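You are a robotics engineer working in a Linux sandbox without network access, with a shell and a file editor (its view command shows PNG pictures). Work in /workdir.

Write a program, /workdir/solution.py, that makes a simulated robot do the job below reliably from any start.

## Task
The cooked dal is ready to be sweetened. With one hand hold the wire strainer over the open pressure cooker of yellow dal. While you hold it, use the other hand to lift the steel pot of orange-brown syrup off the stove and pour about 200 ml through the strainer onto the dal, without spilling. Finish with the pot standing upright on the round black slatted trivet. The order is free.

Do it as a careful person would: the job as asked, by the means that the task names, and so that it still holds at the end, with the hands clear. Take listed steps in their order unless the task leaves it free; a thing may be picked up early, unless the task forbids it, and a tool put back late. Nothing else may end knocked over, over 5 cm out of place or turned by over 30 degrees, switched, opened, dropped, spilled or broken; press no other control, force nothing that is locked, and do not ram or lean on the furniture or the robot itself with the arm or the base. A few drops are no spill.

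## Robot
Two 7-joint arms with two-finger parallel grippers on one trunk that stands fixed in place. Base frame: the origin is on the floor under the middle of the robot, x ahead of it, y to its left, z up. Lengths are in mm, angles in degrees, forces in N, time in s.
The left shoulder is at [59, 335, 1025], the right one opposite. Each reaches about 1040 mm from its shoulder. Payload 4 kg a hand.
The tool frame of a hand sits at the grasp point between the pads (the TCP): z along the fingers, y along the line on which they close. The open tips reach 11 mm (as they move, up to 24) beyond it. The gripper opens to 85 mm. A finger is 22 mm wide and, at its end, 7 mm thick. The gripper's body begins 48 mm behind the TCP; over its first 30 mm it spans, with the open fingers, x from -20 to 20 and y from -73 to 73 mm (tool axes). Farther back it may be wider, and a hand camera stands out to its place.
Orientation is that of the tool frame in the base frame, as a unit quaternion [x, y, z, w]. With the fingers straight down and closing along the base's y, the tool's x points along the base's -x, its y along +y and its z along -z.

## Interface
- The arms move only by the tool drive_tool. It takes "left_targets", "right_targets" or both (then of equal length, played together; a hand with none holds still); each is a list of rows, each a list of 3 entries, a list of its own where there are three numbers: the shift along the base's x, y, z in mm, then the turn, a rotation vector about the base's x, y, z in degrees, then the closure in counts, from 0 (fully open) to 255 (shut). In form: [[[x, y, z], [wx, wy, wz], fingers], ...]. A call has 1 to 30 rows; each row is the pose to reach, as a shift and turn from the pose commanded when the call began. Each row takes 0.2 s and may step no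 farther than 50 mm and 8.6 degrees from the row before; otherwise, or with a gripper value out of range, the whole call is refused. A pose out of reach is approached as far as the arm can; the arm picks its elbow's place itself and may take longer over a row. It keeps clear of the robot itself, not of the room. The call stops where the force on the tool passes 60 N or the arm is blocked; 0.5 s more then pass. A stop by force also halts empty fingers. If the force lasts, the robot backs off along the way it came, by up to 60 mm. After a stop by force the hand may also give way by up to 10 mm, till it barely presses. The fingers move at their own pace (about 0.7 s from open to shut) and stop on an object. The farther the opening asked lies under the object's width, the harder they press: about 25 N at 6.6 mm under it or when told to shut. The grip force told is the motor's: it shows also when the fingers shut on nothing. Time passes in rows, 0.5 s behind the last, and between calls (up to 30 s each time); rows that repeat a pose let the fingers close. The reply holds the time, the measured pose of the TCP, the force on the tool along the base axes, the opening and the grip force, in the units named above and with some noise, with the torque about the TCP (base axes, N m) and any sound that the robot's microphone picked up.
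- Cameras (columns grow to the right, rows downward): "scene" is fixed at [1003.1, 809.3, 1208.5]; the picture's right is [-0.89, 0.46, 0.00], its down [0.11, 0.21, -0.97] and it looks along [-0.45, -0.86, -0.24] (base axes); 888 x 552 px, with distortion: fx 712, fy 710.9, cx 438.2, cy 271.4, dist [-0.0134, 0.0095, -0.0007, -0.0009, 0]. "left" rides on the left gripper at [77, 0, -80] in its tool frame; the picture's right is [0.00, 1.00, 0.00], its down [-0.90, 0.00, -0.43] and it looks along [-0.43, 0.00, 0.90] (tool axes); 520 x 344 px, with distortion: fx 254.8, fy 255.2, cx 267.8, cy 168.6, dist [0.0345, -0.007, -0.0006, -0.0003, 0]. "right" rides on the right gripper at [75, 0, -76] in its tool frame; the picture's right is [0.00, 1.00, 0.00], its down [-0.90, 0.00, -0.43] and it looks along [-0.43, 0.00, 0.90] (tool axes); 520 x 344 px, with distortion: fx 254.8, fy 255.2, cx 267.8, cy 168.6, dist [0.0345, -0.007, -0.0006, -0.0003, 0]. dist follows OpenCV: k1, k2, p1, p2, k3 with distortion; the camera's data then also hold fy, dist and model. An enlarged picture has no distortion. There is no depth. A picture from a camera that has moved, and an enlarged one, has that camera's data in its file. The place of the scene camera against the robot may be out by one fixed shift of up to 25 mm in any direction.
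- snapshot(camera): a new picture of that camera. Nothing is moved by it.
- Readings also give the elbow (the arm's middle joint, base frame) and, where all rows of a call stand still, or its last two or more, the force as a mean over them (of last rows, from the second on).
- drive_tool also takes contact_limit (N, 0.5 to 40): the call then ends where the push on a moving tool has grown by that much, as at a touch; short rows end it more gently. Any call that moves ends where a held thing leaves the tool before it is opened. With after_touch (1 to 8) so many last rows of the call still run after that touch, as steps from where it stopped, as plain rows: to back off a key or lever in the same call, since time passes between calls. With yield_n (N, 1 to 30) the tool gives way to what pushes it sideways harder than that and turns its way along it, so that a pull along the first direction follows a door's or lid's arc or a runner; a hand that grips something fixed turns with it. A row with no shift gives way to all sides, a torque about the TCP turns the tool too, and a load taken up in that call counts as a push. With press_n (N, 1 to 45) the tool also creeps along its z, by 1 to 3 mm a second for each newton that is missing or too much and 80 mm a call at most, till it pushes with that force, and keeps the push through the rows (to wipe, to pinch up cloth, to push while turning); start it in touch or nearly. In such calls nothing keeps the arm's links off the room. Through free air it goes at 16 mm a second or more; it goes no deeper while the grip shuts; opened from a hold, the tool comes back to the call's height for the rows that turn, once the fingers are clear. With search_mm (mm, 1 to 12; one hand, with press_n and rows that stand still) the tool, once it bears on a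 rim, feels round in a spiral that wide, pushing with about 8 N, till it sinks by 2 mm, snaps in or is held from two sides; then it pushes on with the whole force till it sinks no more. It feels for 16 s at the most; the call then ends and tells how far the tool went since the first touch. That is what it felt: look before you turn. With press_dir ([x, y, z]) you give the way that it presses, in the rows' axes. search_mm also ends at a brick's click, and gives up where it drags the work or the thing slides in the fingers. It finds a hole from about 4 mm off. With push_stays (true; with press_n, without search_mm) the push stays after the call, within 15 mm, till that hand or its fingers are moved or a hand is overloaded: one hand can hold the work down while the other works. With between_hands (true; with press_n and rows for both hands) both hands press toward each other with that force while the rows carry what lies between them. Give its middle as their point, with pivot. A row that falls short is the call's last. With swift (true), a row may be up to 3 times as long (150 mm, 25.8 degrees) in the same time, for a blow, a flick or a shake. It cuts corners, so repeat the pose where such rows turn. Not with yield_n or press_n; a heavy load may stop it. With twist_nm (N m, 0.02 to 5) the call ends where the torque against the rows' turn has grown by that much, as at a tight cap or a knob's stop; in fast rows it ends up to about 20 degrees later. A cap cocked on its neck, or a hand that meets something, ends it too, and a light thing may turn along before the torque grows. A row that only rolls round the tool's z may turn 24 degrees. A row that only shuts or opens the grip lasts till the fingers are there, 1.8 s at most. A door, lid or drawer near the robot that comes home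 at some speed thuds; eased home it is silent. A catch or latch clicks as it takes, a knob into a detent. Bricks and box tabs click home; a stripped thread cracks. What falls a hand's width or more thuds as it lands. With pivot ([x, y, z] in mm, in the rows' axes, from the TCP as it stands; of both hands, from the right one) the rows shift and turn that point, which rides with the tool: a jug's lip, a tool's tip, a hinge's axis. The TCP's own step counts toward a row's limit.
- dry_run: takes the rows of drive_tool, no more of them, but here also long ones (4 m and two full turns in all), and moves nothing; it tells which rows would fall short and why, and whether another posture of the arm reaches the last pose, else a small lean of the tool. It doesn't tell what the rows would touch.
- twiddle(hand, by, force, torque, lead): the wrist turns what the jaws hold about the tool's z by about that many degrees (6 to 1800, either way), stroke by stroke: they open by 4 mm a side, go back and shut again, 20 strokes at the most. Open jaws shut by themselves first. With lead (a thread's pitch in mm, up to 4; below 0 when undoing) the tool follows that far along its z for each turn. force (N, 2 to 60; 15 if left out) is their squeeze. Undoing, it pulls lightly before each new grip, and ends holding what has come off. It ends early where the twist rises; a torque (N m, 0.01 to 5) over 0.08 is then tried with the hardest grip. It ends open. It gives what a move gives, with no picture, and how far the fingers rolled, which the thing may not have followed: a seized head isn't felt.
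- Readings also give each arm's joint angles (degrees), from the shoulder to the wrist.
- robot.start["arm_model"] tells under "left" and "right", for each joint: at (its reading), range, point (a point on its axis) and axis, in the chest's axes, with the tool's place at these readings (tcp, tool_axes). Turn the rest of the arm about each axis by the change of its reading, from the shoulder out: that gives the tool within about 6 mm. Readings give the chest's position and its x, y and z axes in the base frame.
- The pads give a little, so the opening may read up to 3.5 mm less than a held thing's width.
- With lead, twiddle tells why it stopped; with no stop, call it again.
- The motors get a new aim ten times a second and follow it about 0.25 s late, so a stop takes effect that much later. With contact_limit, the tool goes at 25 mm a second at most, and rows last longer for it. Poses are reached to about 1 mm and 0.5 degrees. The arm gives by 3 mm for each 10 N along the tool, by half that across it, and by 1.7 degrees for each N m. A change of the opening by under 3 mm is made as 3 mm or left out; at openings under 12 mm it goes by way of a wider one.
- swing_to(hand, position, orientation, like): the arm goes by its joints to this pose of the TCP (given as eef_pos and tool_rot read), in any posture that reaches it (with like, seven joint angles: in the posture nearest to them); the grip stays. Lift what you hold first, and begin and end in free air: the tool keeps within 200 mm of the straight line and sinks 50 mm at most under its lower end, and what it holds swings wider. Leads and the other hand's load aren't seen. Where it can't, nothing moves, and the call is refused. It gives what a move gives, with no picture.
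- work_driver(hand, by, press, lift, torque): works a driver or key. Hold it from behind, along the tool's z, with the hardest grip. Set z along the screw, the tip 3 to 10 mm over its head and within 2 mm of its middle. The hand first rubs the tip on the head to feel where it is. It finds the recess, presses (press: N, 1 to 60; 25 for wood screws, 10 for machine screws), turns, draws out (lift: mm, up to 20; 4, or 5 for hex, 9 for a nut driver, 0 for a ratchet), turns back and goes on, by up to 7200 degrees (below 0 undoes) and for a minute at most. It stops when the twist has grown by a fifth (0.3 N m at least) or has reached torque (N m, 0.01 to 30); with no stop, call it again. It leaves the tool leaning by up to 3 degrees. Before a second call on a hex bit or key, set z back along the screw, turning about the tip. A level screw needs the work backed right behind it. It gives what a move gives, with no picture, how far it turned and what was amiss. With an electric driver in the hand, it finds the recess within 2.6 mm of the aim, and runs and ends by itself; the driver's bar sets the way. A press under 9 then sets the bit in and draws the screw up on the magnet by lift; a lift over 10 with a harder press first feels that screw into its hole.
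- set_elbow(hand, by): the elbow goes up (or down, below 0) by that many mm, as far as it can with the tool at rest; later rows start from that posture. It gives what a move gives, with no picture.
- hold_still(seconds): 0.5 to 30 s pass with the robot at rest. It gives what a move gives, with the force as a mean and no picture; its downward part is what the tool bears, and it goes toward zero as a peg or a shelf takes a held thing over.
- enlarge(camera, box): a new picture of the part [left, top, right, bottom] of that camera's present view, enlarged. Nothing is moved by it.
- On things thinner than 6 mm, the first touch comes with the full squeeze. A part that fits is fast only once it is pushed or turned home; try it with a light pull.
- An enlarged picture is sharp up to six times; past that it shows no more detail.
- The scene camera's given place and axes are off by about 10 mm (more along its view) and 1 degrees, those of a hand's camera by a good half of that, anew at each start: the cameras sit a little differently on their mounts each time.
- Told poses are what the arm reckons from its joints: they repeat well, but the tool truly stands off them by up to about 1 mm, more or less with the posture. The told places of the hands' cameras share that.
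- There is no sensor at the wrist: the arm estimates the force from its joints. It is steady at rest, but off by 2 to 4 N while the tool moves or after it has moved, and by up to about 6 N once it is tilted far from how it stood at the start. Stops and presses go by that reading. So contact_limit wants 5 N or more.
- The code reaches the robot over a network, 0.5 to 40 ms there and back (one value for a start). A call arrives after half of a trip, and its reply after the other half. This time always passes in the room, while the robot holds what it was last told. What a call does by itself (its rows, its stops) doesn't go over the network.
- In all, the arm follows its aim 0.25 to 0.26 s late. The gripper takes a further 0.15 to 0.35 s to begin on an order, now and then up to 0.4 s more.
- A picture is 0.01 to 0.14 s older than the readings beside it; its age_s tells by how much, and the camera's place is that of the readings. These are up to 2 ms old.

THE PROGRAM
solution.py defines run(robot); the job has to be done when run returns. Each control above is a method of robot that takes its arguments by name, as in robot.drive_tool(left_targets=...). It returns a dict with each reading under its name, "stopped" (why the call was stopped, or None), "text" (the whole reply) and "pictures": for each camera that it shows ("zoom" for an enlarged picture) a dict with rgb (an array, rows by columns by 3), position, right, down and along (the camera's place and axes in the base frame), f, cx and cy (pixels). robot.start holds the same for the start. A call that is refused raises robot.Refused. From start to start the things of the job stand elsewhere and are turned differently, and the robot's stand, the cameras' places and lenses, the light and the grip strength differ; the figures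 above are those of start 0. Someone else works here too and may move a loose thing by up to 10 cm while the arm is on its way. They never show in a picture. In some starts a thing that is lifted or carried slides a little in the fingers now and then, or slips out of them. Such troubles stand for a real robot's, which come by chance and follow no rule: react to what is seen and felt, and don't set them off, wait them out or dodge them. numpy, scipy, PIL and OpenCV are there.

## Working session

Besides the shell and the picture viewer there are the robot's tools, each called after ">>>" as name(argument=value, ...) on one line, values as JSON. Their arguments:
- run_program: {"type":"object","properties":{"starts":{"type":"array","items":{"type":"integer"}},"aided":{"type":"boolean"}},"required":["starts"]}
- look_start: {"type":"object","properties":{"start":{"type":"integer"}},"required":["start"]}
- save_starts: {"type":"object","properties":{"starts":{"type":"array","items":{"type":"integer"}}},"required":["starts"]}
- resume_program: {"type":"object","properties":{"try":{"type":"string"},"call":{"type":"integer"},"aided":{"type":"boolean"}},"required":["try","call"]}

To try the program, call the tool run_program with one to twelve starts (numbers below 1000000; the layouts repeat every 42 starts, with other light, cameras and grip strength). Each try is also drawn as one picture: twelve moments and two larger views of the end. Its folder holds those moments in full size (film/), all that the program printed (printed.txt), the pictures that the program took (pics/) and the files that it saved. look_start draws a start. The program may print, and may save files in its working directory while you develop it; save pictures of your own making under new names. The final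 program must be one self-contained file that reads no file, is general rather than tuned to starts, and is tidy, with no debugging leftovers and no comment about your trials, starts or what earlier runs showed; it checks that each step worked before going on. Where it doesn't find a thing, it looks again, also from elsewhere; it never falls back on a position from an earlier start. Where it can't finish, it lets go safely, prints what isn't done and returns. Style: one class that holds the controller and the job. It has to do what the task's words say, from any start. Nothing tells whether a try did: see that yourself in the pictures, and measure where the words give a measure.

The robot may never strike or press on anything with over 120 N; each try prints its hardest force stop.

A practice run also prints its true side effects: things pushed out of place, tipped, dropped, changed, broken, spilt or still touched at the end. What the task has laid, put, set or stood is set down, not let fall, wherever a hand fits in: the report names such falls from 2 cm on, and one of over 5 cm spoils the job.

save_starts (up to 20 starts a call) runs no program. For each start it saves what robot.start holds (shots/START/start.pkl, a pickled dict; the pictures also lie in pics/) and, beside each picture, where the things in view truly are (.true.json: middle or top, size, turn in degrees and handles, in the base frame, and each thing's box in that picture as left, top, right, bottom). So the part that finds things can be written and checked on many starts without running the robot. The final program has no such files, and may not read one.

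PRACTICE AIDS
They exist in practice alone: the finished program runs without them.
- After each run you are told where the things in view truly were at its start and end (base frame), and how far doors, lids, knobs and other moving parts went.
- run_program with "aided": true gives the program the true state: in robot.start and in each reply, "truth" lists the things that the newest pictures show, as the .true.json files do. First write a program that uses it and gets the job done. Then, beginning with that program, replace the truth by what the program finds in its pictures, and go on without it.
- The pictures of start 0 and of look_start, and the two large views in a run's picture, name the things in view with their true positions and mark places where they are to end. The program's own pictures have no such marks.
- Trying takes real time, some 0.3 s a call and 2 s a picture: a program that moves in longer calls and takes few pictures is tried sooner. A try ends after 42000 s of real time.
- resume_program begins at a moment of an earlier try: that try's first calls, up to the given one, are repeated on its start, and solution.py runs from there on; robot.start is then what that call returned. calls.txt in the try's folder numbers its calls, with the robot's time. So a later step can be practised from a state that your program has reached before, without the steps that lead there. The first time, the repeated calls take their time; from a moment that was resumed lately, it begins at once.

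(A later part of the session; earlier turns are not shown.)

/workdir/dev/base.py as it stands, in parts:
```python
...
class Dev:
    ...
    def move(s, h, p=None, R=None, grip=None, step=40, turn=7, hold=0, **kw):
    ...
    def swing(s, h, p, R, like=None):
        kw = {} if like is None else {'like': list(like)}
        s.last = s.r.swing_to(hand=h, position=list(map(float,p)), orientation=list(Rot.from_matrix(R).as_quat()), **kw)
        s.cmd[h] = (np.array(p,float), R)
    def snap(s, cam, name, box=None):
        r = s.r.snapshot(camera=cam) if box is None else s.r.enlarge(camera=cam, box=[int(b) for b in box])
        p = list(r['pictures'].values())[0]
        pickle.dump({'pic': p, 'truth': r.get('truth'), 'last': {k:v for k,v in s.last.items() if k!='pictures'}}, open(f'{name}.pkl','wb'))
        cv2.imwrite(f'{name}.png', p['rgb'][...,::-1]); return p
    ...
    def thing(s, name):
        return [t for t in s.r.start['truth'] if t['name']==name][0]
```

>>> run_program(starts=[4,5], aided=true)

```text
start 4: the program ran to its end; ended at 269 s after 131 calls; force stops 0; side effects: strainer was pushed out of place; picture: runs/008_start4/film.png
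truly, at the start (base frame, mm): wire strainer middle [557.0, 297.0, 824.0], turned 3.0 degrees; steel pot middle [869.0, -50.0, 982.0], turned -90.0 degrees; pressure cooker middle [550.0, -264.0, 858.0], turned -90.0 degrees; trivet middle [633.0, 64.0, 808.0], turned -85.0 degrees; rear burner knob middle [720.0, -275.0, 855.0], turned to 0.0 degrees (shut 0.0, open 170.0); left burner knob middle [720.0, -110.0, 855.0], turned to 0.0 degrees (shut 0.0, open 170.0)
truly, at the end (base frame, mm): wire strainer middle [484.0, 260.0, 814.0], turned -107.0 degrees; steel pot middle [877.0, -46.0, 982.0], turned -90.0 degrees; pressure cooker middle [550.0, -264.0, 858.0], turned -90.0 degrees; trivet middle [633.0, 64.0, 808.0], turned -85.0 degrees; burner head middle [869.0, -50.0, 918.0], turned -90.0 degrees; pan support middle [870.0, -51.0, 924.0], turned -88.0 degrees; left burner knob middle [720.0, -110.0, 855.0], turned to 0.0 degrees (shut 0.0, open 170.0); rear burner knob middle [720.0, -275.0, 855.0], turned to 0.0 degrees (shut 0.0, open 170.0); pan support middle [975.0, -276.0, 924.0], turned -90.0 degrees; pot tongs middle [814.0, 217.0, 805.0], turned -82.0 degrees; tongs arm middle [833.0, 205.0, 807.0], turned to 9.0 degrees (shut 0.0, open 32.0); right burner knob middle [720.0, -440.0, 855.0], turned to 0.0 degrees (shut 0.0, open 170.0); burner head middle [869.0, -500.0, 918.0], turned -90.0 degrees; pan support middle [869.0, -500.0, 924.0], turned -90.0 degrees
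truly, parts that move: rear burner knob turns from 0 (shut) to 170 (open) degrees: 0 at the start, 0 to 0 on the way, 0 at the end; left burner knob turns from 0 (shut) to 170 (open) degrees: 0 at the start, 0 to 0 on the way, 0 at the end; tongs arm turns from 0 (shut) to 32 (open) degrees: 9 at the start, 9 to 9 on the way, 9 at the end; left vessel cupboard door turns from 0 (shut) to 108 (open) degrees: 0 at the start, 0 to 0 on the way, 0 at the end; right burner knob turns from 0 (shut) to 170 (open) degrees: 0 at the start, 0 to 0 on the way, 0 at the end
strainer 73 90 w 0.0 0.0 g 19.9 [452.0, 248.0, 814.0] 14
STOP stopped in row 1 (left hand): the held thing left the tool; the commanded pose is now the measured one
STOP stopped in row 3 (left hand): the held thing left the tool; the commanded pose is now the measured one
strainer 80 75 w 0.0 0.0 g 20.7 [472.0, 257.0, 814.0] 14
strainer 110 90 w 0.0 0.0 g 14.6 [482.0, 259.0, 814.0] 14
strainer 150 90 w 0.0 0.0 g 21.1 [484.0, 260.0, 814.0] 14
strainer 175 90 w 0.0 0.0 g 21.8 [484.0, 260.0, 814.0] 14
pot 55 34 w 14.8 12.9 g 25.3 dz 25.2 J4 55.7 [(982.0, 0), (1007.0, 0), (990.0, 9)]
pot 60 39 w 15.5 15.5 g 25.5 dz 25.3 J4 49.6 [(984.0, 2), (1010.0, 3), (1010.0, 3)]
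pot 64 44 w 14.8 15.2 g 26.2 dz 25.1 J4 39.1 [(984.0, 3), (1011.0, 3), (1011.0, 3)]
pot 68 48 w 14.8 14.8 g 25.0 dz 11.4 J4 28.2 [(984.0, 2), (996.0, 2), (999.0, 2)]
pot 72 53 w 13.3 13.3 g 23.4 dz -0.5 J4 1.5 [(983.0, 1), (982.0, 0), (982.0, 0)]
pot 72 57 w 13.7 13.7 g 21.9 dz 0.3 J4 2.1 [(983.0, 2), (983.0, 1), (983.0, 0)]

start 5: the program ran to its end; ended at 280 s after 131 calls; force stops 0; side effects: none; picture: runs/008_start5/film.png
truly, at the start (base frame, mm): wire strainer middle [460.0, 32.0, 824.0], turned -90.0 degrees; steel pot middle [869.0, -50.0, 982.0], turned -90.0 degrees; pressure cooker middle [550.0, -264.0, 858.0], turned -90.0 degrees; trivet middle [642.0, 251.0, 808.0], turned 77.0 degrees; left burner knob middle [720.0, -110.0, 855.0], turned to 0.0 degrees (shut 0.0, open 170.0); rear burner knob middle [720.0, -275.0, 855.0], turned to 0.0 degrees (shut 0.0, open 170.0)
truly, at the end (base frame, mm): wire strainer middle [459.0, 16.0, 824.0], turned -90.0 degrees; steel pot middle [872.0, -50.0, 982.0], turned -91.0 degrees; pressure cooker middle [550.0, -264.0, 858.0], turned -90.0 degrees; trivet middle [642.0, 251.0, 808.0], turned 77.0 degrees; burner head middle [869.0, -50.0, 918.0], turned -90.0 degrees; pan support middle [871.0, -52.0, 924.0], turned -89.0 degrees; left burner knob middle [720.0, -110.0, 855.0], turned to 0.0 degrees (shut 0.0, open 170.0); rear burner knob middle [720.0, -275.0, 855.0], turned to 0.0 degrees (shut 0.0, open 170.0); burner head middle [975.0, -275.0, 918.0], turned -90.0 degrees; pan support middle [975.0, -276.0, 924.0], turned -90.0 degrees; pot tongs middle [814.0, 217.0, 805.0], turned -82.0 degrees; right burner knob middle [720.0, -440.0, 855.0], turned to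 0.0 degrees (shut 0.0, open 170.0); burner head middle [869.0, -500.0, 918.0], turned -90.0 degrees; pan support middle [869.0, -500.0, 924.0], turned -90.0 degrees
truly, parts that move: left burner knob turns from 0 (shut) to 170 (open) degrees: 0 at the start, 0 to 0 on the way, 0 at the end; rear burner knob turns from 0 (shut) to 170 (open) degrees: 0 at the start, 0 to 0 on the way, 0 at the end; tongs arm turns from 0 (shut) to 32 (open) degrees: 9 at the start, 9 to 9 on the way, 9 at the end; right burner knob turns from 0 (shut) to 170 (open) degrees: 0 at the start, 0 to 0 on the way, 0 at the end
strainer 73 90 w 13.7 13.7 g 21.9 [460.0, 32.0, 849.0] 0
strainer 80 75 w 13.7 13.7 g 21.9 [460.0, 32.0, 850.0] 0
strainer 110 90 w 13.7 14.0 g 22.0 [460.0, 9.0, 838.0] 2
strainer 150 90 w 29.9 29.9 g 21.5 [459.0, 12.0, 836.0] 8
strainer 175 90 w 29.9 29.9 g 21.5 [459.0, 16.0, 848.0] 0
pot 55 34 w 14.8 13.3 g 21.6 dz 25.0 J4 53.7 [(982.0, 0), (989.0, 9), (989.0, 9)]
pot 60 39 w 15.5 14.4 g 21.8 dz 23.2 J4 41.4 [(982.0, 0), (988.0, 8), (988.0, 8)]
pot 64 44 w 15.1 15.1 g 22.1 dz 29.6 J4 28.2 [(982.0, 0), (1012.0, 1), (1008.0, 1)]
pot 68 48 w 14.4 14.4 g 19.7 dz 0.7 J4 2.1 [(982.0, 0), (983.0, 1), (983.0, 1)]
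pot 72 53 w 13.7 13.7 g 20.2 dz 5.9 J4 3.8 [(982.0, 0), (983.0, 1), (983.0, 1)]
pot 72 57 w 13.3 13.7 g 18.5 dz 1.0 J4 12.7 [(984.0, 2), (982.0, 0), (982.0, 0)]
```

```bash
cd /workdir; cat > dev/geo.py <<'E'
def Rz(a): return Rot.from_euler('z',a,degrees=True).as_matrix()
def Ry(a): return Rot.from_euler('y',a,degrees=True).as_matrix()
def dirv(a): return np.array([np.cos(np.radians(a)),np.sin(np.radians(a)),0])
def pot_grip(phi,gam,dep,s0=7):
    f,g=np.radians([phi,gam]); u=np.array([np.cos(f),0,-np.sin(f)]); n=np.array([np.sin(f),0,np.cos(f)]); t=np.array([0,1.,0])
    z=np.cos(g)*u+np.sin(g)*t; x=-np.sin(g)*u+np.cos(g)*t
    T=np.array([-90,0,-1.])+dep*u+s0*t
    w=18.5*np.sin(f)-4*np.cos(f)+1.5
    return T-24*z+11*x+n*w/2, np.column_stack([x,np.cross(z,x),z]), u
E
cat > dev/e7.py <<'E'
def run(robot):
    d = Dev(robot)
    def see(name,cam='scene'):
        r=robot.snapshot(camera=cam); return [t for t in r['truth'] if t['name']==name][0], r['pictures'][cam]['rgb']
    c=d.thing('steel pot')['centre']
    az=np.degrees(np.arctan2(c[1]+335,c[0]-59))
    first=True; ims=[]
    for phi,gam,dep in ((62,32,41),(65,35,45),(68,35,49),(72,35,54),(65,45,45),(70,45,52)):
        lp,lR,u=pot_grip(phi,gam,dep); W=lp-310*lR[:,2]; hd=az-np.degrees(np.arctan2(-W[1],-W[0]))
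        M=Rz(hd); p=np.array([c[0],c[1],1019])+M@lp; R=M@lR; u=R[:,2]
        if first: d.swing('right',p-70*u+[0,0,40],R); first=False
        d.move('right',p-60*u,R,grip=90,hold=3)
        d.move('right',p,step=15,hold=3); ta,_=see('steel pot','right')
        d.move('right',grip=255,hold=6); w0=d.last['right_gripper_width']; t0,_=see('steel pot','right')
        d.move('right',p+[0,0,25],step=4,hold=6); t1,b=see('steel pot','right'); z=d.last['right_eef_pos'][2]-p[2]
        for k in range(3): d.move('right',p+[0,0,35],step=10,hold=5); d.move('right',p+[0,0,25],step=10,hold=5)
        t2,b=see('steel pot','right'); ims.append(b)
        print('pot',phi,gam,dep,'w',w0,d.last['right_gripper_width'],'g',d.last['right_grasp_force'],'dz',round(z,1),'J4',d.last['right_joint angles'][3],c[:2],[(t['centre'],t['yaw'],t['tilt']) for t in (ta,t0,t1,t2)])
        if len(ims)==2: d.snap('scene','sc',[440,130,800,380])
        d.move('right',p,step=4,hold=3)
        d.move('right',grip=90,hold=6)
        d.move('right',p-60*u,step=15,hold=3)
        c=see('steel pot','right')[0]['centre']
    cv2.imwrite('all.png',np.vstack([np.hstack(ims[i:i+3]) for i in (0,3)])[...,::-1])
E
cat dev/base.py dev/geo.py dev/e7.py > solution.py; python3 -c "
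import cv2,numpy as np,glob
f=sorted(glob.glob('runs/008_start4/film/*')); print(f[:3])
cv2.imwrite('dev/o.png',np.hstack([cv2.resize(cv2.imread(x),(520,323),interpolation=cv2.INTER_AREA) for x in f[:3]]))"; head -8 runs/008_start4/calls.txt | tr '\n' ';'
```

```text
['runs/008_start4/film/00_0s.png', 'runs/008_start4/film/01_19s.png', 'runs/008_start4/film/02_37s.png']
1 3.2 s swing_to;2 4.9 s drive_tool;3 6.7 s drive_tool;4 9.6 s drive_tool;5 13.9 s drive_tool;6 13.9 s snapshot;7 15.4 s drive_tool;8 17.7 s drive_tool;
```

View /workdir/dev/o.png

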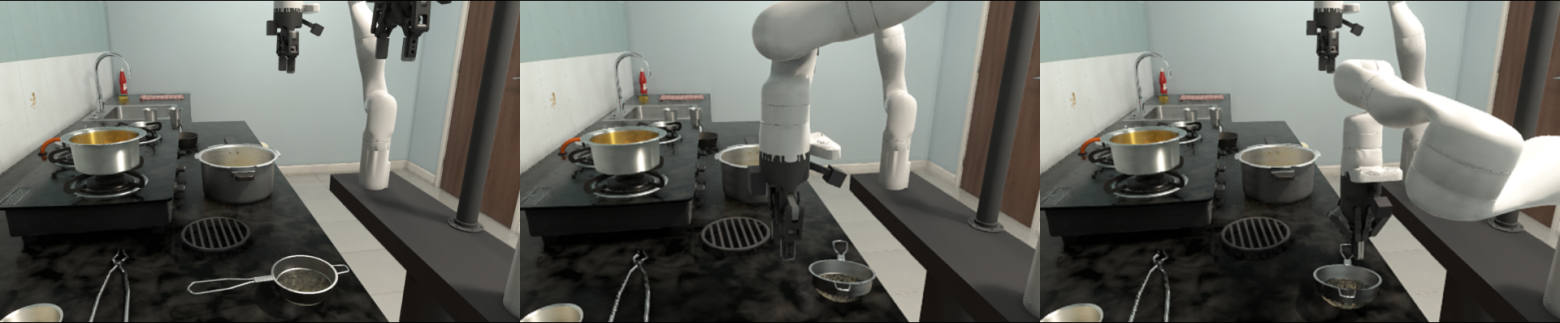

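>>> run_program(starts=[5], aided=true)

```text
start 5: the program ran to its end; ended at 175 s after 110 calls; force stops 0; side effects: none; picture: runs/009_start5/film.png
truly, at the start (base frame, mm): wire strainer middle [460.0, 32.0, 824.0], turned -90.0 degrees; steel pot middle [869.0, -50.0, 982.0], turned -90.0 degrees; pressure cooker middle [550.0, -264.0, 858.0], turned -90.0 degrees; trivet middle [642.0, 251.0, 808.0], turned 77.0 degrees; left burner knob middle [720.0, -110.0, 855.0], turned to 0.0 degrees (shut 0.0, open 170.0); rear burner knob middle [720.0, -275.0, 855.0], turned to 0.0 degrees (shut 0.0, open 170.0)
truly, at the end (base frame, mm): wire strainer middle [460.0, 32.0, 824.0], turned -90.0 degrees; steel pot middle [861.0, -72.0, 982.0], turned -109.0 degrees; pressure cooker middle [550.0, -264.0, 858.0], turned -90.0 degrees; trivet middle [642.0, 251.0, 808.0], turned 77.0 degrees; burner head middle [869.0, -50.0, 918.0], turned -90.0 degrees; pan support middle [870.0, -54.0, 924.0], turned -94.0 degrees; left burner knob middle [720.0, -110.0, 855.0], turned to 0.0 degrees (shut 0.0, open 170.0); rear burner knob middle [720.0, -275.0, 855.0], turned to 0.0 degrees (shut 0.0, open 170.0); burner head middle [975.0, -275.0, 918.0], turned -90.0 degrees; pan support middle [975.0, -276.0, 924.0], turned -90.0 degrees; pot tongs middle [814.0, 217.0, 805.0], turned -82.0 degrees; tongs arm middle [833.0, 205.0, 807.0], turned to 9.0 degrees (shut 0.0, open 32.0); right burner knob middle [720.0, -440.0, 855.0], turned to 0.0 degrees (shut 0.0, open 170.0)
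truly, parts that move: left burner knob turns from 0 (shut) to 170 (open) degrees: 0 at the start, 0 to 0 on the way, 0 at the end; rear burner knob turns from 0 (shut) to 170 (open) degrees: 0 at the start, 0 to 0 on the way, 0 at the end; tongs arm turns from 0 (shut) to 32 (open) degrees: 9 at the start, 9 to 9 on the way, 9 at the end; right burner knob turns from 0 (shut) to 170 (open) degrees: 0 at the start, 0 to 0 on the way, 0 at the end
pot 62 32 41 w 15.5 15.5 g 21.7 dz 24.8 J4 57.8 [869.0, -50.0] [([869.0, -50.0, 982.0], -90.0, 0), ([870.0, -50.0, 982.0], -89.0, 0), ([870.0, -49.0, 1007.0], -89.0, 0), ([870.0, -49.0, 1007.0], -89.0, 0)]
pot 65 35 45 w 15.5 15.5 g 21.1 dz 25.1 J4 56.9 [870.0, -49.0] [([870.0, -49.0, 982.0], -89.0, 0), ([869.0, -51.0, 983.0], -91.0, 1), ([870.0, -52.0, 1009.0], -91.0, 1), ([870.0, -52.0, 1008.0], -91.0, 1)]
pot 68 35 49 w 15.1 14.8 g 22.1 dz 22.7 J4 53.5 [871.0, -51.0] [([871.0, -51.0, 982.0], -91.0, 0), ([869.0, -55.0, 982.0], -94.0, 0), ([870.0, -56.0, 1003.0], -94.0, 1), ([870.0, -55.0, 1003.0], -93.0, 2)]
pot 72 35 54 w 16.9 14.4 g 20.9 dz 24.8 J4 50.3 [871.0, -55.0] [([871.0, -55.0, 982.0], -94.0, 0), ([868.0, -58.0, 982.0], -97.0, 0), ([866.0, -62.0, 1001.0], -100.0, 3), ([866.0, -62.0, 998.0], -99.0, 3)]
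pot 65 45 45 w 17.3 15.5 g 21.4 dz 25.2 J4 69.7 [867.0, -62.0] [([867.0, -62.0, 982.0], -99.0, 0), ([865.0, -65.0, 982.0], -103.0, 0), ([864.0, -67.0, 1003.0], -105.0, 3), ([867.0, -64.0, 1000.0], -102.0, 4)]
pot 70 45 52 w 20.2 15.5 g 22.3 dz 25.5 J4 67.0 [867.0, -67.0] [([867.0, -67.0, 982.0], -102.0, 0), ([862.0, -71.0, 982.0], -107.0, 0), ([862.0, -73.0, 996.0], -111.0, 6), ([862.0, -73.0, 992.0], -110.0, 6)]
```

```bash
cd /workdir; d=$(ls -d runs/* | tail -1); echo $d; sed 's/\.0\b//g' $d/printed.txt | head -3
```

```text
runs/009_start5
pot 62 32 41 w 15.5 15.5 g 21.7 dz 24.8 J4 57.8 [869, -50] [([869, -50, 982], -90, 0), ([870, -50, 982], -89, 0), ([870, -49, 1007], -89, 0), ([870, -49, 1007], -89, 0)]
pot 65 35 45 w 15.5 15.5 g 21.1 dz 25.1 J4 56.9 [870, -49] [([870, -49, 982], -89, 0), ([869, -51, 983], -91, 1), ([870, -52, 1009], -91, 1), ([870, -52, 1008], -91, 1)]
pot 68 35 49 w 15.1 14.8 g 22.1 dz 22.7 J4 53.5 [871, -51] [([871, -51, 982], -91, 0), ([869, -55, 982], -94, 0), ([870, -56, 1003], -94, 1), ([870, -55, 1003], -93, 2)]
```

```bash
cd /workdir; ls -ld --time-style=full-iso runs/* | awk '{print $7,$9}' | cut -c1-8,19- | tr '\n' ' '; ls -l --time-style=full-iso runs/009_start5 runs/009_start5/pics | awk '{print substr($7,1,8),$9}' | grep -v json | tr '\n' ' '; python3 -c "
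import cv2,numpy as np
a=cv2.imread('runs/009_start5/all.png')[:344,:1040]; b=cv2.resize(cv2.imread('runs/009_start5/sc.png'),(496,344),interpolation=cv2.INTER_AREA)
cv2.imwrite('dev/o.png',np.hstack([a,b]))"
```

```text
23:02:04 runs/003_start0 23:14:23 runs/004_start0 00:36:29 runs/005_start3 00:34:12 runs/005_start37 00:39:12 runs/006_start1 00:39:17 runs/006_start2 00:39:17 runs/006_start4 00:39:45 runs/006_start5 00:39:17 runs/006_start6 00:39:43 runs/006_start7 00:39:40 runs/006_start8 00:39:21 runs/006_start9 03:53:44 runs/007_start0 04:49:59 runs/008_start4 05:10:59 runs/008_start5 06:10:30 runs/009_start5     06:10:08 all.png 00:00:00 calls.txt 06:10:30 film 00:00:00 film.png 06:10:08 pics 06:05:43 printed.txt 05:35:22 sc.pkl 05:35:22 sc.png 05:31:13 solution.py       00:00:00 000_left.png 00:00:00 000_right.png 00:00:00 000_scene.png 00:00:00 005_right.png 00:00:00 007_right.png 00:00:00 010_right.png 00:00:00 019_right.png 00:00:00 024_right.png 00:00:00 028_right.png 00:00:00 030_right.png 00:00:00 033_right.png 00:00:00 042_right.png 00:00:00 043_zoom.png 00:00:00 048_right.png 00:00:00 052_right.png 00:00:00 054_right.png 00:00:00 057_right.png 00:00:00 066_right.png 00:00:00 071_right.png 00:00:00 075_right.png 00:00:00 077_right.png 00:00:00 080_right.png 00:00:00 088_right.png 00:00:00 093_right.png 00:00:00 097_right.png 00:00:00 099_right.png 00:00:00 102_right.png 00:00:00 110_right.png 00:00:00 115_right.png 00:00:00 118_right.png 00:00:00 121_right.png 00:00:00 123_right.png 00:00:00 131_right.png 00:00:00 136_right.png 
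```

View /workdir/dev/o.png

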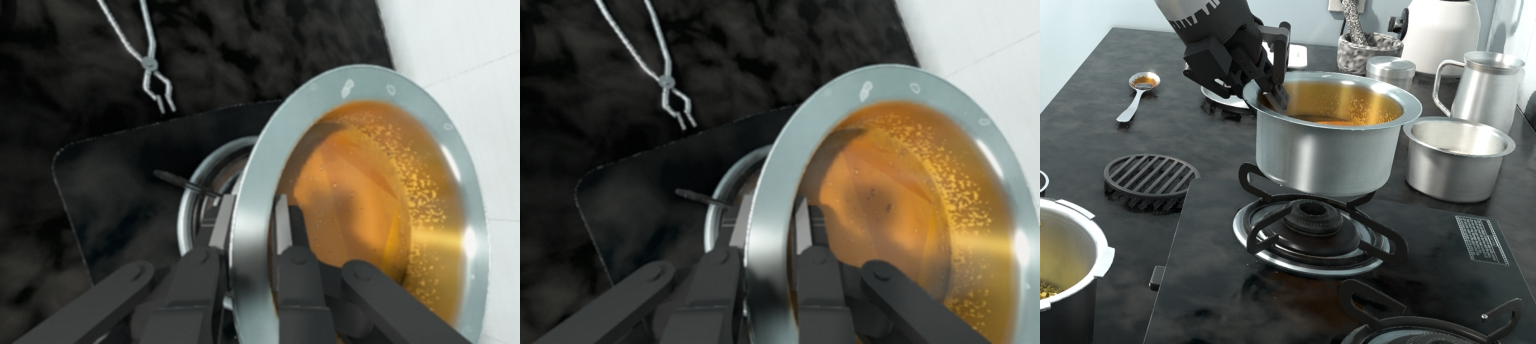

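```bash
cd /workdir; for d in runs/00[345789]*; do echo $d $(stat -c %y $d/solution.py | cut -c12-19) $(stat -c %y $d | cut -c12-19); done; ls -l --time-style=full-iso runs/007_start0/*.pkl | awk '{print substr($7,1,8),$9}' | sed 's#runs/007_start0/##' | sort | tr '\n' ' '; echo;  ls -l --time-style=full-iso runs/004_start0/*.pkl | awk '{print substr($7,1,8),$9}' | sed 's#runs/004_start0/##' | sort | tr '\n' ' '
```

```text
runs/003_start0 23:01:30 23:02:04
runs/004_start0 23:04:39 23:14:23
runs/005_start3 00:18:50 00:36:29
runs/005_start37 00:18:44 00:34:12
runs/007_start0 00:44:41 03:53:44
runs/008_start4 04:05:52 04:49:59
runs/008_start5 04:05:45 05:10:59
runs/009_start5 05:31:13 06:10:30
00:45:04 l0.pkl 00:45:10 l1.pkl 00:46:58 r0.pkl 01:01:02 r1.pkl 01:01:11 s1.pkl 01:14:05 rt20.pkl 01:14:17 st20.pkl 01:24:36 rt22.pkl 01:24:44 st22.pkl 01:32:10 rt24.pkl 01:32:19 st24.pkl 01:40:02 rt26.pkl 01:40:11 st26.pkl 01:51:36 rt28.pkl 01:51:48 st28.pkl 02:03:53 rt30.pkl 02:04:05 st30.pkl 02:16:06 rt32.pkl 02:16:21 st32.pkl 02:28:43 rt34.pkl 02:28:56 st34.pkl 02:39:01 rt36.pkl 02:39:09 st36.pkl 02:48:51 rt38.pkl 02:49:08 st38.pkl 03:01:21 rt40.pkl 03:01:37 st40.pkl 03:27:17 rt99.pkl 03:27:33 st99.pkl 03:41:41 r2.pkl 03:41:55 s2.pkl 
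23:05:32 s55a.pkl 23:05:34 r55a.pkl 23:05:51 s55b.pkl 23:05:52 r55b.pkl 23:06:33 s45a.pkl 23:06:34 r45a.pkl 23:06:43 s45b.pkl 23:06:44 r45b.pkl 23:07:30 s30a.pkl 23:07:31 r30a.pkl 23:08:08 s30b.pkl 23:08:13 r30b.pkl 
```

```bash
cd /workdir
cat > dev/part_geo.py <<'E'
import cv2
import numpy as np
from scipy.ndimage import gaussian_filter1d, map_coordinates, maximum_filter
from scipy.optimize import brentq, least_squares
from scipy.spatial.transform import Rotation

UP = np.array([0.0, 0.0, 1.0])


def unit(v):
    return v / np.linalg.norm(v, axis=-1, keepdims=True)


def toward(azimuth):
    a = np.radians(azimuth)
    return np.array([np.cos(a), np.sin(a), 0.0])


def bearing(v):
    return np.degrees(np.arctan2(v[1], v[0]))


def wrap(angle):
    return (angle + 180.0) % 360.0 - 180.0


def rigid(position, rotation):
    pose = np.eye(4)
    pose[:3, :3], pose[:3, 3] = rotation, position
    return pose


def frame(position=(0, 0, 0), yaw=0.0, pitch=0.0, roll=0.0):
    """A pose whose x axis heads along yaw and dips by pitch."""
    return rigid(position, Rotation.from_euler("ZYX", [yaw, pitch, roll], degrees=True).as_matrix())


def nudge(step):
    """A small pose change from three shifts (mm) and a rotation vector (degrees)."""
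    return rigid(step[:3], Rotation.from_rotvec(step[3:], degrees=True).as_matrix())


def shifted(pose, by):
    return rigid(pose[:3, 3] + by, pose[:3, :3])


def apply(pose, points):
    return np.asarray(points, float) @ pose[:3, :3].T + pose[:3, 3]


def rotation_vector(rotation):
    return Rotation.from_matrix(rotation).as_rotvec(degrees=True)


def tilt_of(pose):
    return np.degrees(np.arccos(np.clip(pose[2, 2], -1, 1)))
E
cat > dev/collect.py <<'E'
import pickle, time
class Job:
    def __init__(self, robot):
        self.robot=robot; self.state=robot.start; self.grip={'left':0,'right':0}; self.arm={}; self.mount={}
        for hand,m in robot.start['arm_model'].items():
            p=np.array(m['point']); self.arm[hand]=(p[1]+robot.start['chest position'],np.linalg.norm(p[3]-p[1]),np.linalg.norm(p[5]-p[3]),np.linalg.norm(m['tcp']-p[5]))
            c=robot.start['pictures'][hand]; self.mount[hand]=np.linalg.inv(self.tool(hand))@rigid(c['position'],np.column_stack([c['right'],c['down'],c['along']]))
    def tool(self,hand): return rigid(self.state[hand+'_eef_pos'],Rotation.from_quat(self.state[hand+'_tool_rot']).as_matrix())
    def twist(self,hand,pose):
        s,_,_,l3=self.arm[hand]; out=pose[:3,3]-l3*pose[:3,2]-s
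        return bearing(out), wrap(self.camera_bearing(pose)-bearing(out))
    def camera_bearing(self,pose):
        z=pose[:3,2]; k=np.cross(z,-UP); n=np.linalg.norm(k)
        return bearing(Rotation.from_rotvec(k/max(n,1e-9)*np.arctan2(n,-z[2])).apply(pose[:3,0]))
    def move(self,hand,goal,step=48,turn=8.2):
        a=self.tool(hand); (b0,t0),(b1,t1)=self.twist(hand,a),self.twist(hand,goal); yaw=wrap(b1-b0)+t1-t0
        rest=rotation_vector(frame(yaw=-yaw)[:3,:3]@goal[:3,:3]@a[:3,:3].T); d=goal[:3,3]-a[:3,3]
        n=int(max(np.linalg.norm(d)/step,np.hypot(yaw,np.linalg.norm(rest))*1.03/turn))+1
        path=[rigid(a[:3,3]+t*d,frame(yaw=t*yaw)[:3,:3]@Rotation.from_rotvec(t*rest,degrees=True).as_matrix()@a[:3,:3]) for t in np.arange(1,n+1)/n]+[goal]
        while path:
            c,path=path[:20],path[20:]
            rows=[[list(p[:3,3]-a[:3,3]),list(rotation_vector(p[:3,:3]@a[:3,:3].T)),self.grip[hand]] for p in c]
            self.state=self.robot.drive_tool(**{hand+'_targets':rows}); a=c[-1]
        e=np.linalg.inv(goal)@self.tool(hand); err=np.linalg.norm(e[:3,3]),np.linalg.norm(rotation_vector(e[:3,:3]))
        if err[0]>4 or err[1]>1.5 or self.state['stopped']: print('OFF',hand,np.round(err,1),self.state['stopped'],self.state[hand+'_joint angles'])
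    def vantage(self,hand,target,azimuth,dip,distance,roll):
        f=frame(target,azimuth,dip,roll)@frame((-distance,0,0),pitch=10)
        cam=rigid(f[:3,3],np.column_stack([-f[:3,1],-f[:3,2],f[:3,0]])); pose=cam@np.linalg.inv(self.mount[hand])
        s,l1,l2,l3=self.arm[hand]; out=pose[:3,3]-l3*pose[:3,2]-s; r=np.linalg.norm(out)
        return shifted(pose,out*(np.clip(r,320,700)/r-1))
    def shot(self,hand,tag,target=None,half=None):
        box=None
        if target is not None:
            c=self.robot.start['pictures'][hand]; v=apply(np.linalg.inv(self.tool(hand)@self.mount[hand]),target); u=c['cx']+c['f']*v[0]/v[2]; w=c['cy']+c['f']*v[1]/v[2]; h=min(half*c['f']/v[2],171)
            u=np.clip(u,1.51*h,520-1.51*h); w=np.clip(w,h,344-h); box=[int(x) for x in (u-1.51*h,w-h,u+1.51*h,w+h)]
        r=self.robot.enlarge(camera=hand,box=box) if box else self.robot.snapshot(camera=hand)
        self.log.append(dict(tag=tag,hand=hand,pic=list(r['pictures'].values())[0],tool=self.tool(hand),truth=r.get('truth'),q=self.state[hand+'_joint angles']))
def run(robot):
    j=Job(robot); j.log=[]; T={t['name']:t for t in robot.start['truth']}; t0=time.time()
    st=T['wire strainer']; ring=np.array(st['centre'])-58*toward(st['yaw']); ring[2]=849
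    ck=T['pressure cooker']; bowl=np.array(ck['centre'])-64*toward(ck['yaw']); bowl[2]=916
    pot=np.array(T['steel pot']['centre']); pot[2]=1019
    j.move('right',j.vantage('right',[560,-260,900],0,78,430,-140)); j.shot('right','over0')
    j.move('right',j.vantage('right',[850,0,1000],22,50,400,-70)); j.shot('right','over1')
    az=bearing(pot-j.arm['right'][0])
    for k,(a,dip,dist,roll) in enumerate([(-10,58,290,-75),(10,45,280,75),(0,55,270,0)]):
        j.move('right',j.vantage('right',pot,az+a,dip,dist,roll)); j.shot('right',f'pot{k}',pot-[0,0,10],115)
    j.move('right',j.vantage('right',bowl,bearing(bowl-j.arm['right'][0]),85,380,0)); j.shot('right','cooker')
    j.move('left',j.vantage('left',[560,220,830],0,78,470,140)); j.shot('left','over0')
    mid=ring+58*toward(st['yaw']); az=bearing(mid-j.arm['left'][0])
    for k,(dip,dist,roll) in enumerate([(72,320,140),(65,300,50),(88,300,-50)]):
        j.move('left',j.vantage('left',mid,az,dip,dist,roll)); j.shot('left',f'str{k}')
    tri=np.array(T['trivet']['centre']); j.move('left',j.vantage('left',tri,-55,45,360,0)); j.shot('left','watch',tri+[0,0,50],190)
    pickle.dump(j.log,open('log.pkl','wb')); print('real',round(time.time()-t0))
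E
cat dev/part_geo.py dev/collect.py > solution.py; python3 -c "import solution"
```

```text
(no output)
```

>>> run_program(starts=[0,3,8,12,21,31,33,35], aided=true)

```text
start 0: the program ran to its end; ended at 29 s after 23 calls; force stops 0; side effects: none; picture: runs/010_start0/film.png
truly, at the start (base frame, mm): wire strainer middle [507.0, 272.0, 824.0], turned -95.0 degrees; steel pot middle [919.0, 50.0, 982.0], turned -90.0 degrees; pressure cooker middle [585.0, -170.0, 858.0], turned 97.0 degrees; trivet middle [695.0, 188.0, 808.0], turned -85.0 degrees
truly, at the end (base frame, mm): wire strainer middle [507.0, 272.0, 824.0], turned -95.0 degrees; steel pot middle [919.0, 50.0, 982.0], turned -90.0 degrees; pressure cooker middle [585.0, -170.0, 858.0], turned 97.0 degrees; trivet middle [695.0, 188.0, 808.0], turned -85.0 degrees; pot tongs middle [864.0, 317.0, 805.0], turned -82.0 degrees; tongs arm middle [883.0, 305.0, 807.0], turned to 9.0 degrees (shut 0.0, open 32.0); rear burner knob middle [770.0, -175.0, 855.0], turned to 0.0 degrees (shut 0.0, open 170.0); right burner knob middle [770.0, -340.0, 855.0], turned to 0.0 degrees (shut 0.0, open 170.0); left burner knob middle [770.0, -10.0, 855.0], turned to 0.0 degrees (shut 0.0, open 170.0)
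truly, parts that move: rear burner knob turns from 0 (shut) to 170 (open) degrees: 0 at the start, 0 to 0 on the way, 0 at the end; left burner knob turns from 0 (shut) to 170 (open) degrees: 0 at the start, 0 to 0 on the way, 0 at the end; right burner knob turns from 0 (shut) to 170 (open) degrees: 0 at the start, 0 to 0 on the way, 0 at the end; tongs arm turns from 0 (shut) to 32 (open) degrees: 9 at the start, 9 to 9 on the way, 9 at the end
OFF right [ 41.7 111.3] None [27.7, 46.8, 25.6, 27.0, -25.4, 74.5, 50.2]
OFF left [6.3 3.6] None [-175.2, -57.9, -104.9, 108.4, -94.8, 117.4, 144.0]
real 47

start 3: the program ran to its end; ended at 31 s after 23 calls; force stops 0; side effects: none; picture: runs/010_start3/film.png
truly, at the start (base frame, mm): wire strainer middle [478.0, 280.0, 824.0], turned 4.0 degrees; steel pot middle [819.0, -50.0, 982.0], turned -90.0 degrees; pressure cooker middle [463.0, -452.0, 858.0], turned -92.0 degrees; trivet middle [588.0, 87.0, 808.0], turned -2.0 degrees; rear burner knob middle [670.0, -275.0, 855.0], turned to 0.0 degrees (shut 0.0, open 170.0); left burner knob middle [670.0, -110.0, 855.0], turned to 0.0 degrees (shut 0.0, open 170.0)
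truly, at the end (base frame, mm): wire strainer middle [478.0, 280.0, 824.0], turned 4.0 degrees; steel pot middle [819.0, -50.0, 982.0], turned -90.0 degrees; pressure cooker middle [463.0, -452.0, 858.0], turned -92.0 degrees; trivet middle [588.0, 87.0, 808.0], turned -2.0 degrees; pot tongs middle [764.0, 217.0, 805.0], turned -82.0 degrees; tongs arm middle [783.0, 205.0, 807.0], turned to 9.0 degrees (shut 0.0, open 32.0); serving spoon middle [501.0, 597.0, 810.0], turned -91.0 degrees; right burner knob middle [670.0, -440.0, 855.0], turned to 0.0 degrees (shut 0.0, open 170.0); left burner knob middle [670.0, -110.0, 855.0], turned to 0.0 degrees (shut 0.0, open 170.0); rear burner knob middle [670.0, -275.0, 855.0], turned to 0.0 degrees (shut 0.0, open 170.0)
truly, parts that move: rear burner knob turns from 0 (shut) to 170 (open) degrees: 0 at the start, 0 to 0 on the way, 0 at the end; left burner knob turns from 0 (shut) to 170 (open) degrees: 0 at the start, 0 to 0 on the way, 0 at the end; right burner knob turns from 0 (shut) to 170 (open) degrees: 0 at the start, 0 to 0 on the way, 0 at the end; tongs arm turns from 0 (shut) to 32 (open) degrees: 9 at the start, 9 to 9 on the way, 9 at the end
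real 51

start 8: the program ran to its end; ended at 27 s after 23 calls; force stops 0; side effects: none; picture: runs/010_start8/film.png
truly, at the start (base frame, mm): wire strainer middle [483.0, 244.0, 824.0], turned 86.0 degrees; steel pot middle [919.0, -50.0, 982.0], turned -90.0 degrees; pressure cooker middle [596.0, -371.0, 858.0], turned -122.0 degrees; trivet middle [674.0, 290.0, 808.0], turned -89.0 degrees
truly, at the end (base frame, mm): wire strainer middle [483.0, 244.0, 824.0], turned 86.0 degrees; steel pot middle [919.0, -50.0, 982.0], turned -90.0 degrees; pressure cooker middle [596.0, -371.0, 858.0], turned -122.0 degrees; trivet middle [674.0, 290.0, 808.0], turned -89.0 degrees; serving spoon middle [601.0, 597.0, 810.0], turned -91.0 degrees; small steel bowl middle [910.0, 455.0, 819.0], turned -90.0 degrees; rear burner knob middle [770.0, -275.0, 855.0], turned to 0.0 degrees (shut 0.0, open 170.0); right burner knob middle [770.0, -440.0, 855.0], turned to 0.0 degrees (shut 0.0, open 170.0); pot tongs middle [864.0, 217.0, 805.0], turned -82.0 degrees
truly, parts that move: rear burner knob turns from 0 (shut) to 170 (open) degrees: 0 at the start, 0 to 0 on the way, 0 at the end; left burner knob turns from 0 (shut) to 170 (open) degrees: 0 at the start, 0 to 0 on the way, 0 at the end; right burner knob turns from 0 (shut) to 170 (open) degrees: 0 at the start, 0 to 0 on the way, 0 at the end
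OFF right [ 47.6 109.2] None [23.8, 45.6, 33.4, 28.7, -31.9, 76.5, 50.1]
real 46

start 12: the program ran to its end; ended at 31 s after 23 calls; force stops 0; side effects: none; picture: runs/010_start12/film.png
truly, at the start (base frame, mm): wire strainer middle [404.0, 182.0, 824.0], turned 85.0 degrees; steel pot middle [819.0, 50.0, 982.0], turned -90.0 degrees; pressure cooker middle [544.0, -309.0, 858.0], turned -104.0 degrees; trivet middle [591.0, 182.0, 808.0], turned -152.0 degrees; left burner knob middle [670.0, -10.0, 855.0], turned to 0.0 degrees (shut 0.0, open 170.0)
truly, at the end (base frame, mm): wire strainer middle [404.0, 182.0, 824.0], turned 85.0 degrees; steel pot middle [819.0, 50.0, 982.0], turned -90.0 degrees; pressure cooker middle [544.0, -309.0, 858.0], turned -104.0 degrees; trivet middle [591.0, 182.0, 808.0], turned -152.0 degrees; pot tongs middle [764.0, 317.0, 805.0], turned -82.0 degrees; tongs arm middle [783.0, 305.0, 807.0], turned to 9.0 degrees (shut 0.0, open 32.0); right burner knob middle [670.0, -340.0, 855.0], turned to 0.0 degrees (shut 0.0, open 170.0); rear burner knob middle [670.0, -175.0, 855.0], turned to 0.0 degrees (shut 0.0, open 170.0); serving spoon middle [501.0, 697.0, 810.0], turned -91.0 degrees; small steel bowl middle [810.0, 555.0, 819.0], turned -90.0 degrees; small steel bowl middle [865.0, 435.0, 819.0], turned -90.0 degrees; left burner knob middle [670.0, -10.0, 855.0], turned to 0.0 degrees (shut 0.0, open 170.0)
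truly, parts that move: left burner knob turns from 0 (shut) to 170 (open) degrees: 0 at the start, 0 to 0 on the way, 0 at the end; rear burner knob turns from 0 (shut) to 170 (open) degrees: 0 at the start, 0 to 0 on the way, 0 at the end; right burner knob turns from 0 (shut) to 170 (open) degrees: 0 at the start, 0 to 0 on the way, 0 at the end; tongs arm turns from 0 (shut) to 32 (open) degrees: 9 at the start, 9 to 9 on the way, 9 at the end
real 52

start 21: the program ran to its end; ended at 30 s after 23 calls; force stops 0; side effects: none; picture: runs/010_start21/film.png
truly, at the start (base frame, mm): wire strainer middle [546.0, 400.0, 824.0], turned 16.0 degrees; steel pot middle [869.0, 50.0, 982.0], turned -90.0 degrees; pressure cooker middle [550.0, -164.0, 858.0], turned -90.0 degrees; trivet middle [515.0, 172.0, 808.0], turned 38.0 degrees
truly, at the end (base frame, mm): wire strainer middle [546.0, 400.0, 824.0], turned 16.0 degrees; steel pot middle [869.0, 50.0, 982.0], turned -90.0 degrees; pressure cooker middle [550.0, -164.0, 858.0], turned -90.0 degrees; trivet middle [515.0, 172.0, 808.0], turned 38.0 degrees; rear burner knob middle [720.0, -175.0, 855.0], turned to 0.0 degrees (shut 0.0, open 170.0); serving spoon middle [551.0, 697.0, 810.0], turned -91.0 degrees; left burner knob middle [720.0, -10.0, 855.0], turned to 0.0 degrees (shut 0.0, open 170.0); pot tongs middle [814.0, 317.0, 805.0], turned -82.0 degrees
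truly, parts that move: right burner knob turns from 0 (shut) to 170 (open) degrees: 0 at the start, 0 to 0 on the way, 0 at the end; rear burner knob turns from 0 (shut) to 170 (open) degrees: 0 at the start, 0 to 0 on the way, 0 at the end; left burner knob turns from 0 (shut) to 170 (open) degrees: 0 at the start, 0 to 0 on the way, 0 at the end; tongs arm turns from 0 (shut) to 32 (open) degrees: 9 at the start, 9 to 9 on the way, 9 at the end
OFF right [ 48.7 106.3] None [30.1, 44.6, 28.9, 29.4, -27.7, 76.3, 46.2]
real 49

start 31: the program ran to its end; ended at 28 s after 23 calls; force stops 0; side effects: none; picture: runs/010_start31/film.png
truly, at the start (base frame, mm): wire strainer middle [626.0, 147.0, 824.0], turned -89.0 degrees; steel pot middle [869.0, 50.0, 982.0], turned -90.0 degrees; pressure cooker middle [581.0, -254.0, 858.0], turned -85.0 degrees; trivet middle [526.0, 404.0, 808.0], turned -160.0 degrees; left burner knob middle [720.0, -10.0, 855.0], turned to 0.0 degrees (shut 0.0, open 170.0); rear burner knob middle [720.0, -175.0, 855.0], turned to 0.0 degrees (shut 0.0, open 170.0)
truly, at the end (base frame, mm): wire strainer middle [626.0, 147.0, 824.0], turned -89.0 degrees; steel pot middle [869.0, 50.0, 982.0], turned -90.0 degrees; pressure cooker middle [581.0, -254.0, 858.0], turned -85.0 degrees; trivet middle [526.0, 404.0, 808.0], turned -160.0 degrees; serving spoon middle [551.0, 697.0, 810.0], turned -91.0 degrees; rear burner knob middle [720.0, -175.0, 855.0], turned to 0.0 degrees (shut 0.0, open 170.0); right burner knob middle [720.0, -340.0, 855.0], turned to 0.0 degrees (shut 0.0, open 170.0); left burner knob middle [720.0, -10.0, 855.0], turned to 0.0 degrees (shut 0.0, open 170.0)
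truly, parts that move: left burner knob turns from 0 (shut) to 170 (open) degrees: 0 at the start, 0 to 0 on the way, 0 at the end; rear burner knob turns from 0 (shut) to 170 (open) degrees: 0 at the start, 0 to 0 on the way, 0 at the end; right burner knob turns from 0 (shut) to 170 (open) degrees: 0 at the start, 0 to 0 on the way, 0 at the end; tongs arm turns from 0 (shut) to 32 (open) degrees: 9 at the start, 9 to 9 on the way, 9 at the end
OFF right [ 48.5 106.1] None [25.5, 44.3, 10.6, 27.9, -11.7, 75.7, 41.2]
real 46

start 33: the program ran to its end; ended at 31 s after 23 calls; force stops 0; side effects: none; picture: runs/010_start33/film.png
truly, at the start (base frame, mm): wire strainer middle [505.0, 114.0, 824.0], turned 169.0 degrees; steel pot middle [869.0, -50.0, 982.0], turned -90.0 degrees; pressure cooker middle [601.0, -264.0, 858.0], turned -91.0 degrees; trivet middle [560.0, 305.0, 808.0], turned 161.0 degrees
truly, at the end (base frame, mm): wire strainer middle [505.0, 114.0, 824.0], turned 169.0 degrees; steel pot middle [869.0, -50.0, 982.0], turned -90.0 degrees; pressure cooker middle [601.0, -264.0, 858.0], turned -91.0 degrees; trivet middle [560.0, 305.0, 808.0], turned 161.0 degrees; serving spoon middle [551.0, 597.0, 810.0], turned -91.0 degrees; rear burner knob middle [720.0, -275.0, 855.0], turned to 0.0 degrees (shut 0.0, open 170.0); left burner knob middle [720.0, -110.0, 855.0], turned to 0.0 degrees (shut 0.0, open 170.0); steel plate middle [770.0, 685.0, 810.0], turned -90.0 degrees; right burner knob middle [720.0, -440.0, 855.0], turned to 0.0 degrees (shut 0.0, open 170.0)
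truly, parts that move: rear burner knob turns from 0 (shut) to 170 (open) degrees: 0 at the start, 0 to 0 on the way, 0 at the end; right burner knob turns from 0 (shut) to 170 (open) degrees: 0 at the start, 0 to 0 on the way, 0 at the end; left burner knob turns from 0 (shut) to 170 (open) degrees: 0 at the start, 0 to 0 on the way, 0 at the end; tongs arm turns from 0 (shut) to 32 (open) degrees: 9 at the start, 9 to 9 on the way, 9 at the end
real 52

start 35: the program ran to its end; ended at 32 s after 23 calls; force stops 0; side effects: none; picture: runs/010_start35/film.png
truly, at the start (base frame, mm): wire strainer middle [589.0, 169.0, 824.0], turned 9.0 degrees; steel pot middle [869.0, 50.0, 982.0], turned -90.0 degrees; pressure cooker middle [533.0, -259.0, 858.0], turned -101.0 degrees; trivet middle [577.0, 395.0, 808.0], turned 135.0 degrees
truly, at the end (base frame, mm): wire strainer middle [589.0, 169.0, 824.0], turned 9.0 degrees; steel pot middle [869.0, 50.0, 982.0], turned -90.0 degrees; pressure cooker middle [533.0, -259.0, 858.0], turned -101.0 degrees; trivet middle [577.0, 395.0, 808.0], turned 135.0 degrees; serving spoon middle [551.0, 697.0, 810.0], turned -91.0 degrees; steel plate middle [770.0, 785.0, 810.0], turned -90.0 degrees; rear burner knob middle [720.0, -175.0, 855.0], turned to 0.0 degrees (shut 0.0, open 170.0); small steel bowl middle [860.0, 555.0, 819.0], turned -90.0 degrees; right burner knob middle [720.0, -340.0, 855.0], turned to 0.0 degrees (shut 0.0, open 170.0)
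truly, parts that move: right burner knob turns from 0 (shut) to 170 (open) degrees: 0 at the start, 0 to 0 on the way, 0 at the end; rear burner knob turns from 0 (shut) to 170 (open) degrees: 0 at the start, 0 to 0 on the way, 0 at the end; left burner knob turns from 0 (shut) to 170 (open) degrees: 0 at the start, 0 to 0 on the way, 0 at the end; tongs arm turns from 0 (shut) to 32 (open) degrees: 9 at the start, 9 to 9 on the way, 9 at the end
OFF right [ 48.2 105.3] None [31.8, 45.4, 36.3, 28.8, -33.9, 77.9, 46.3]
real 50
```

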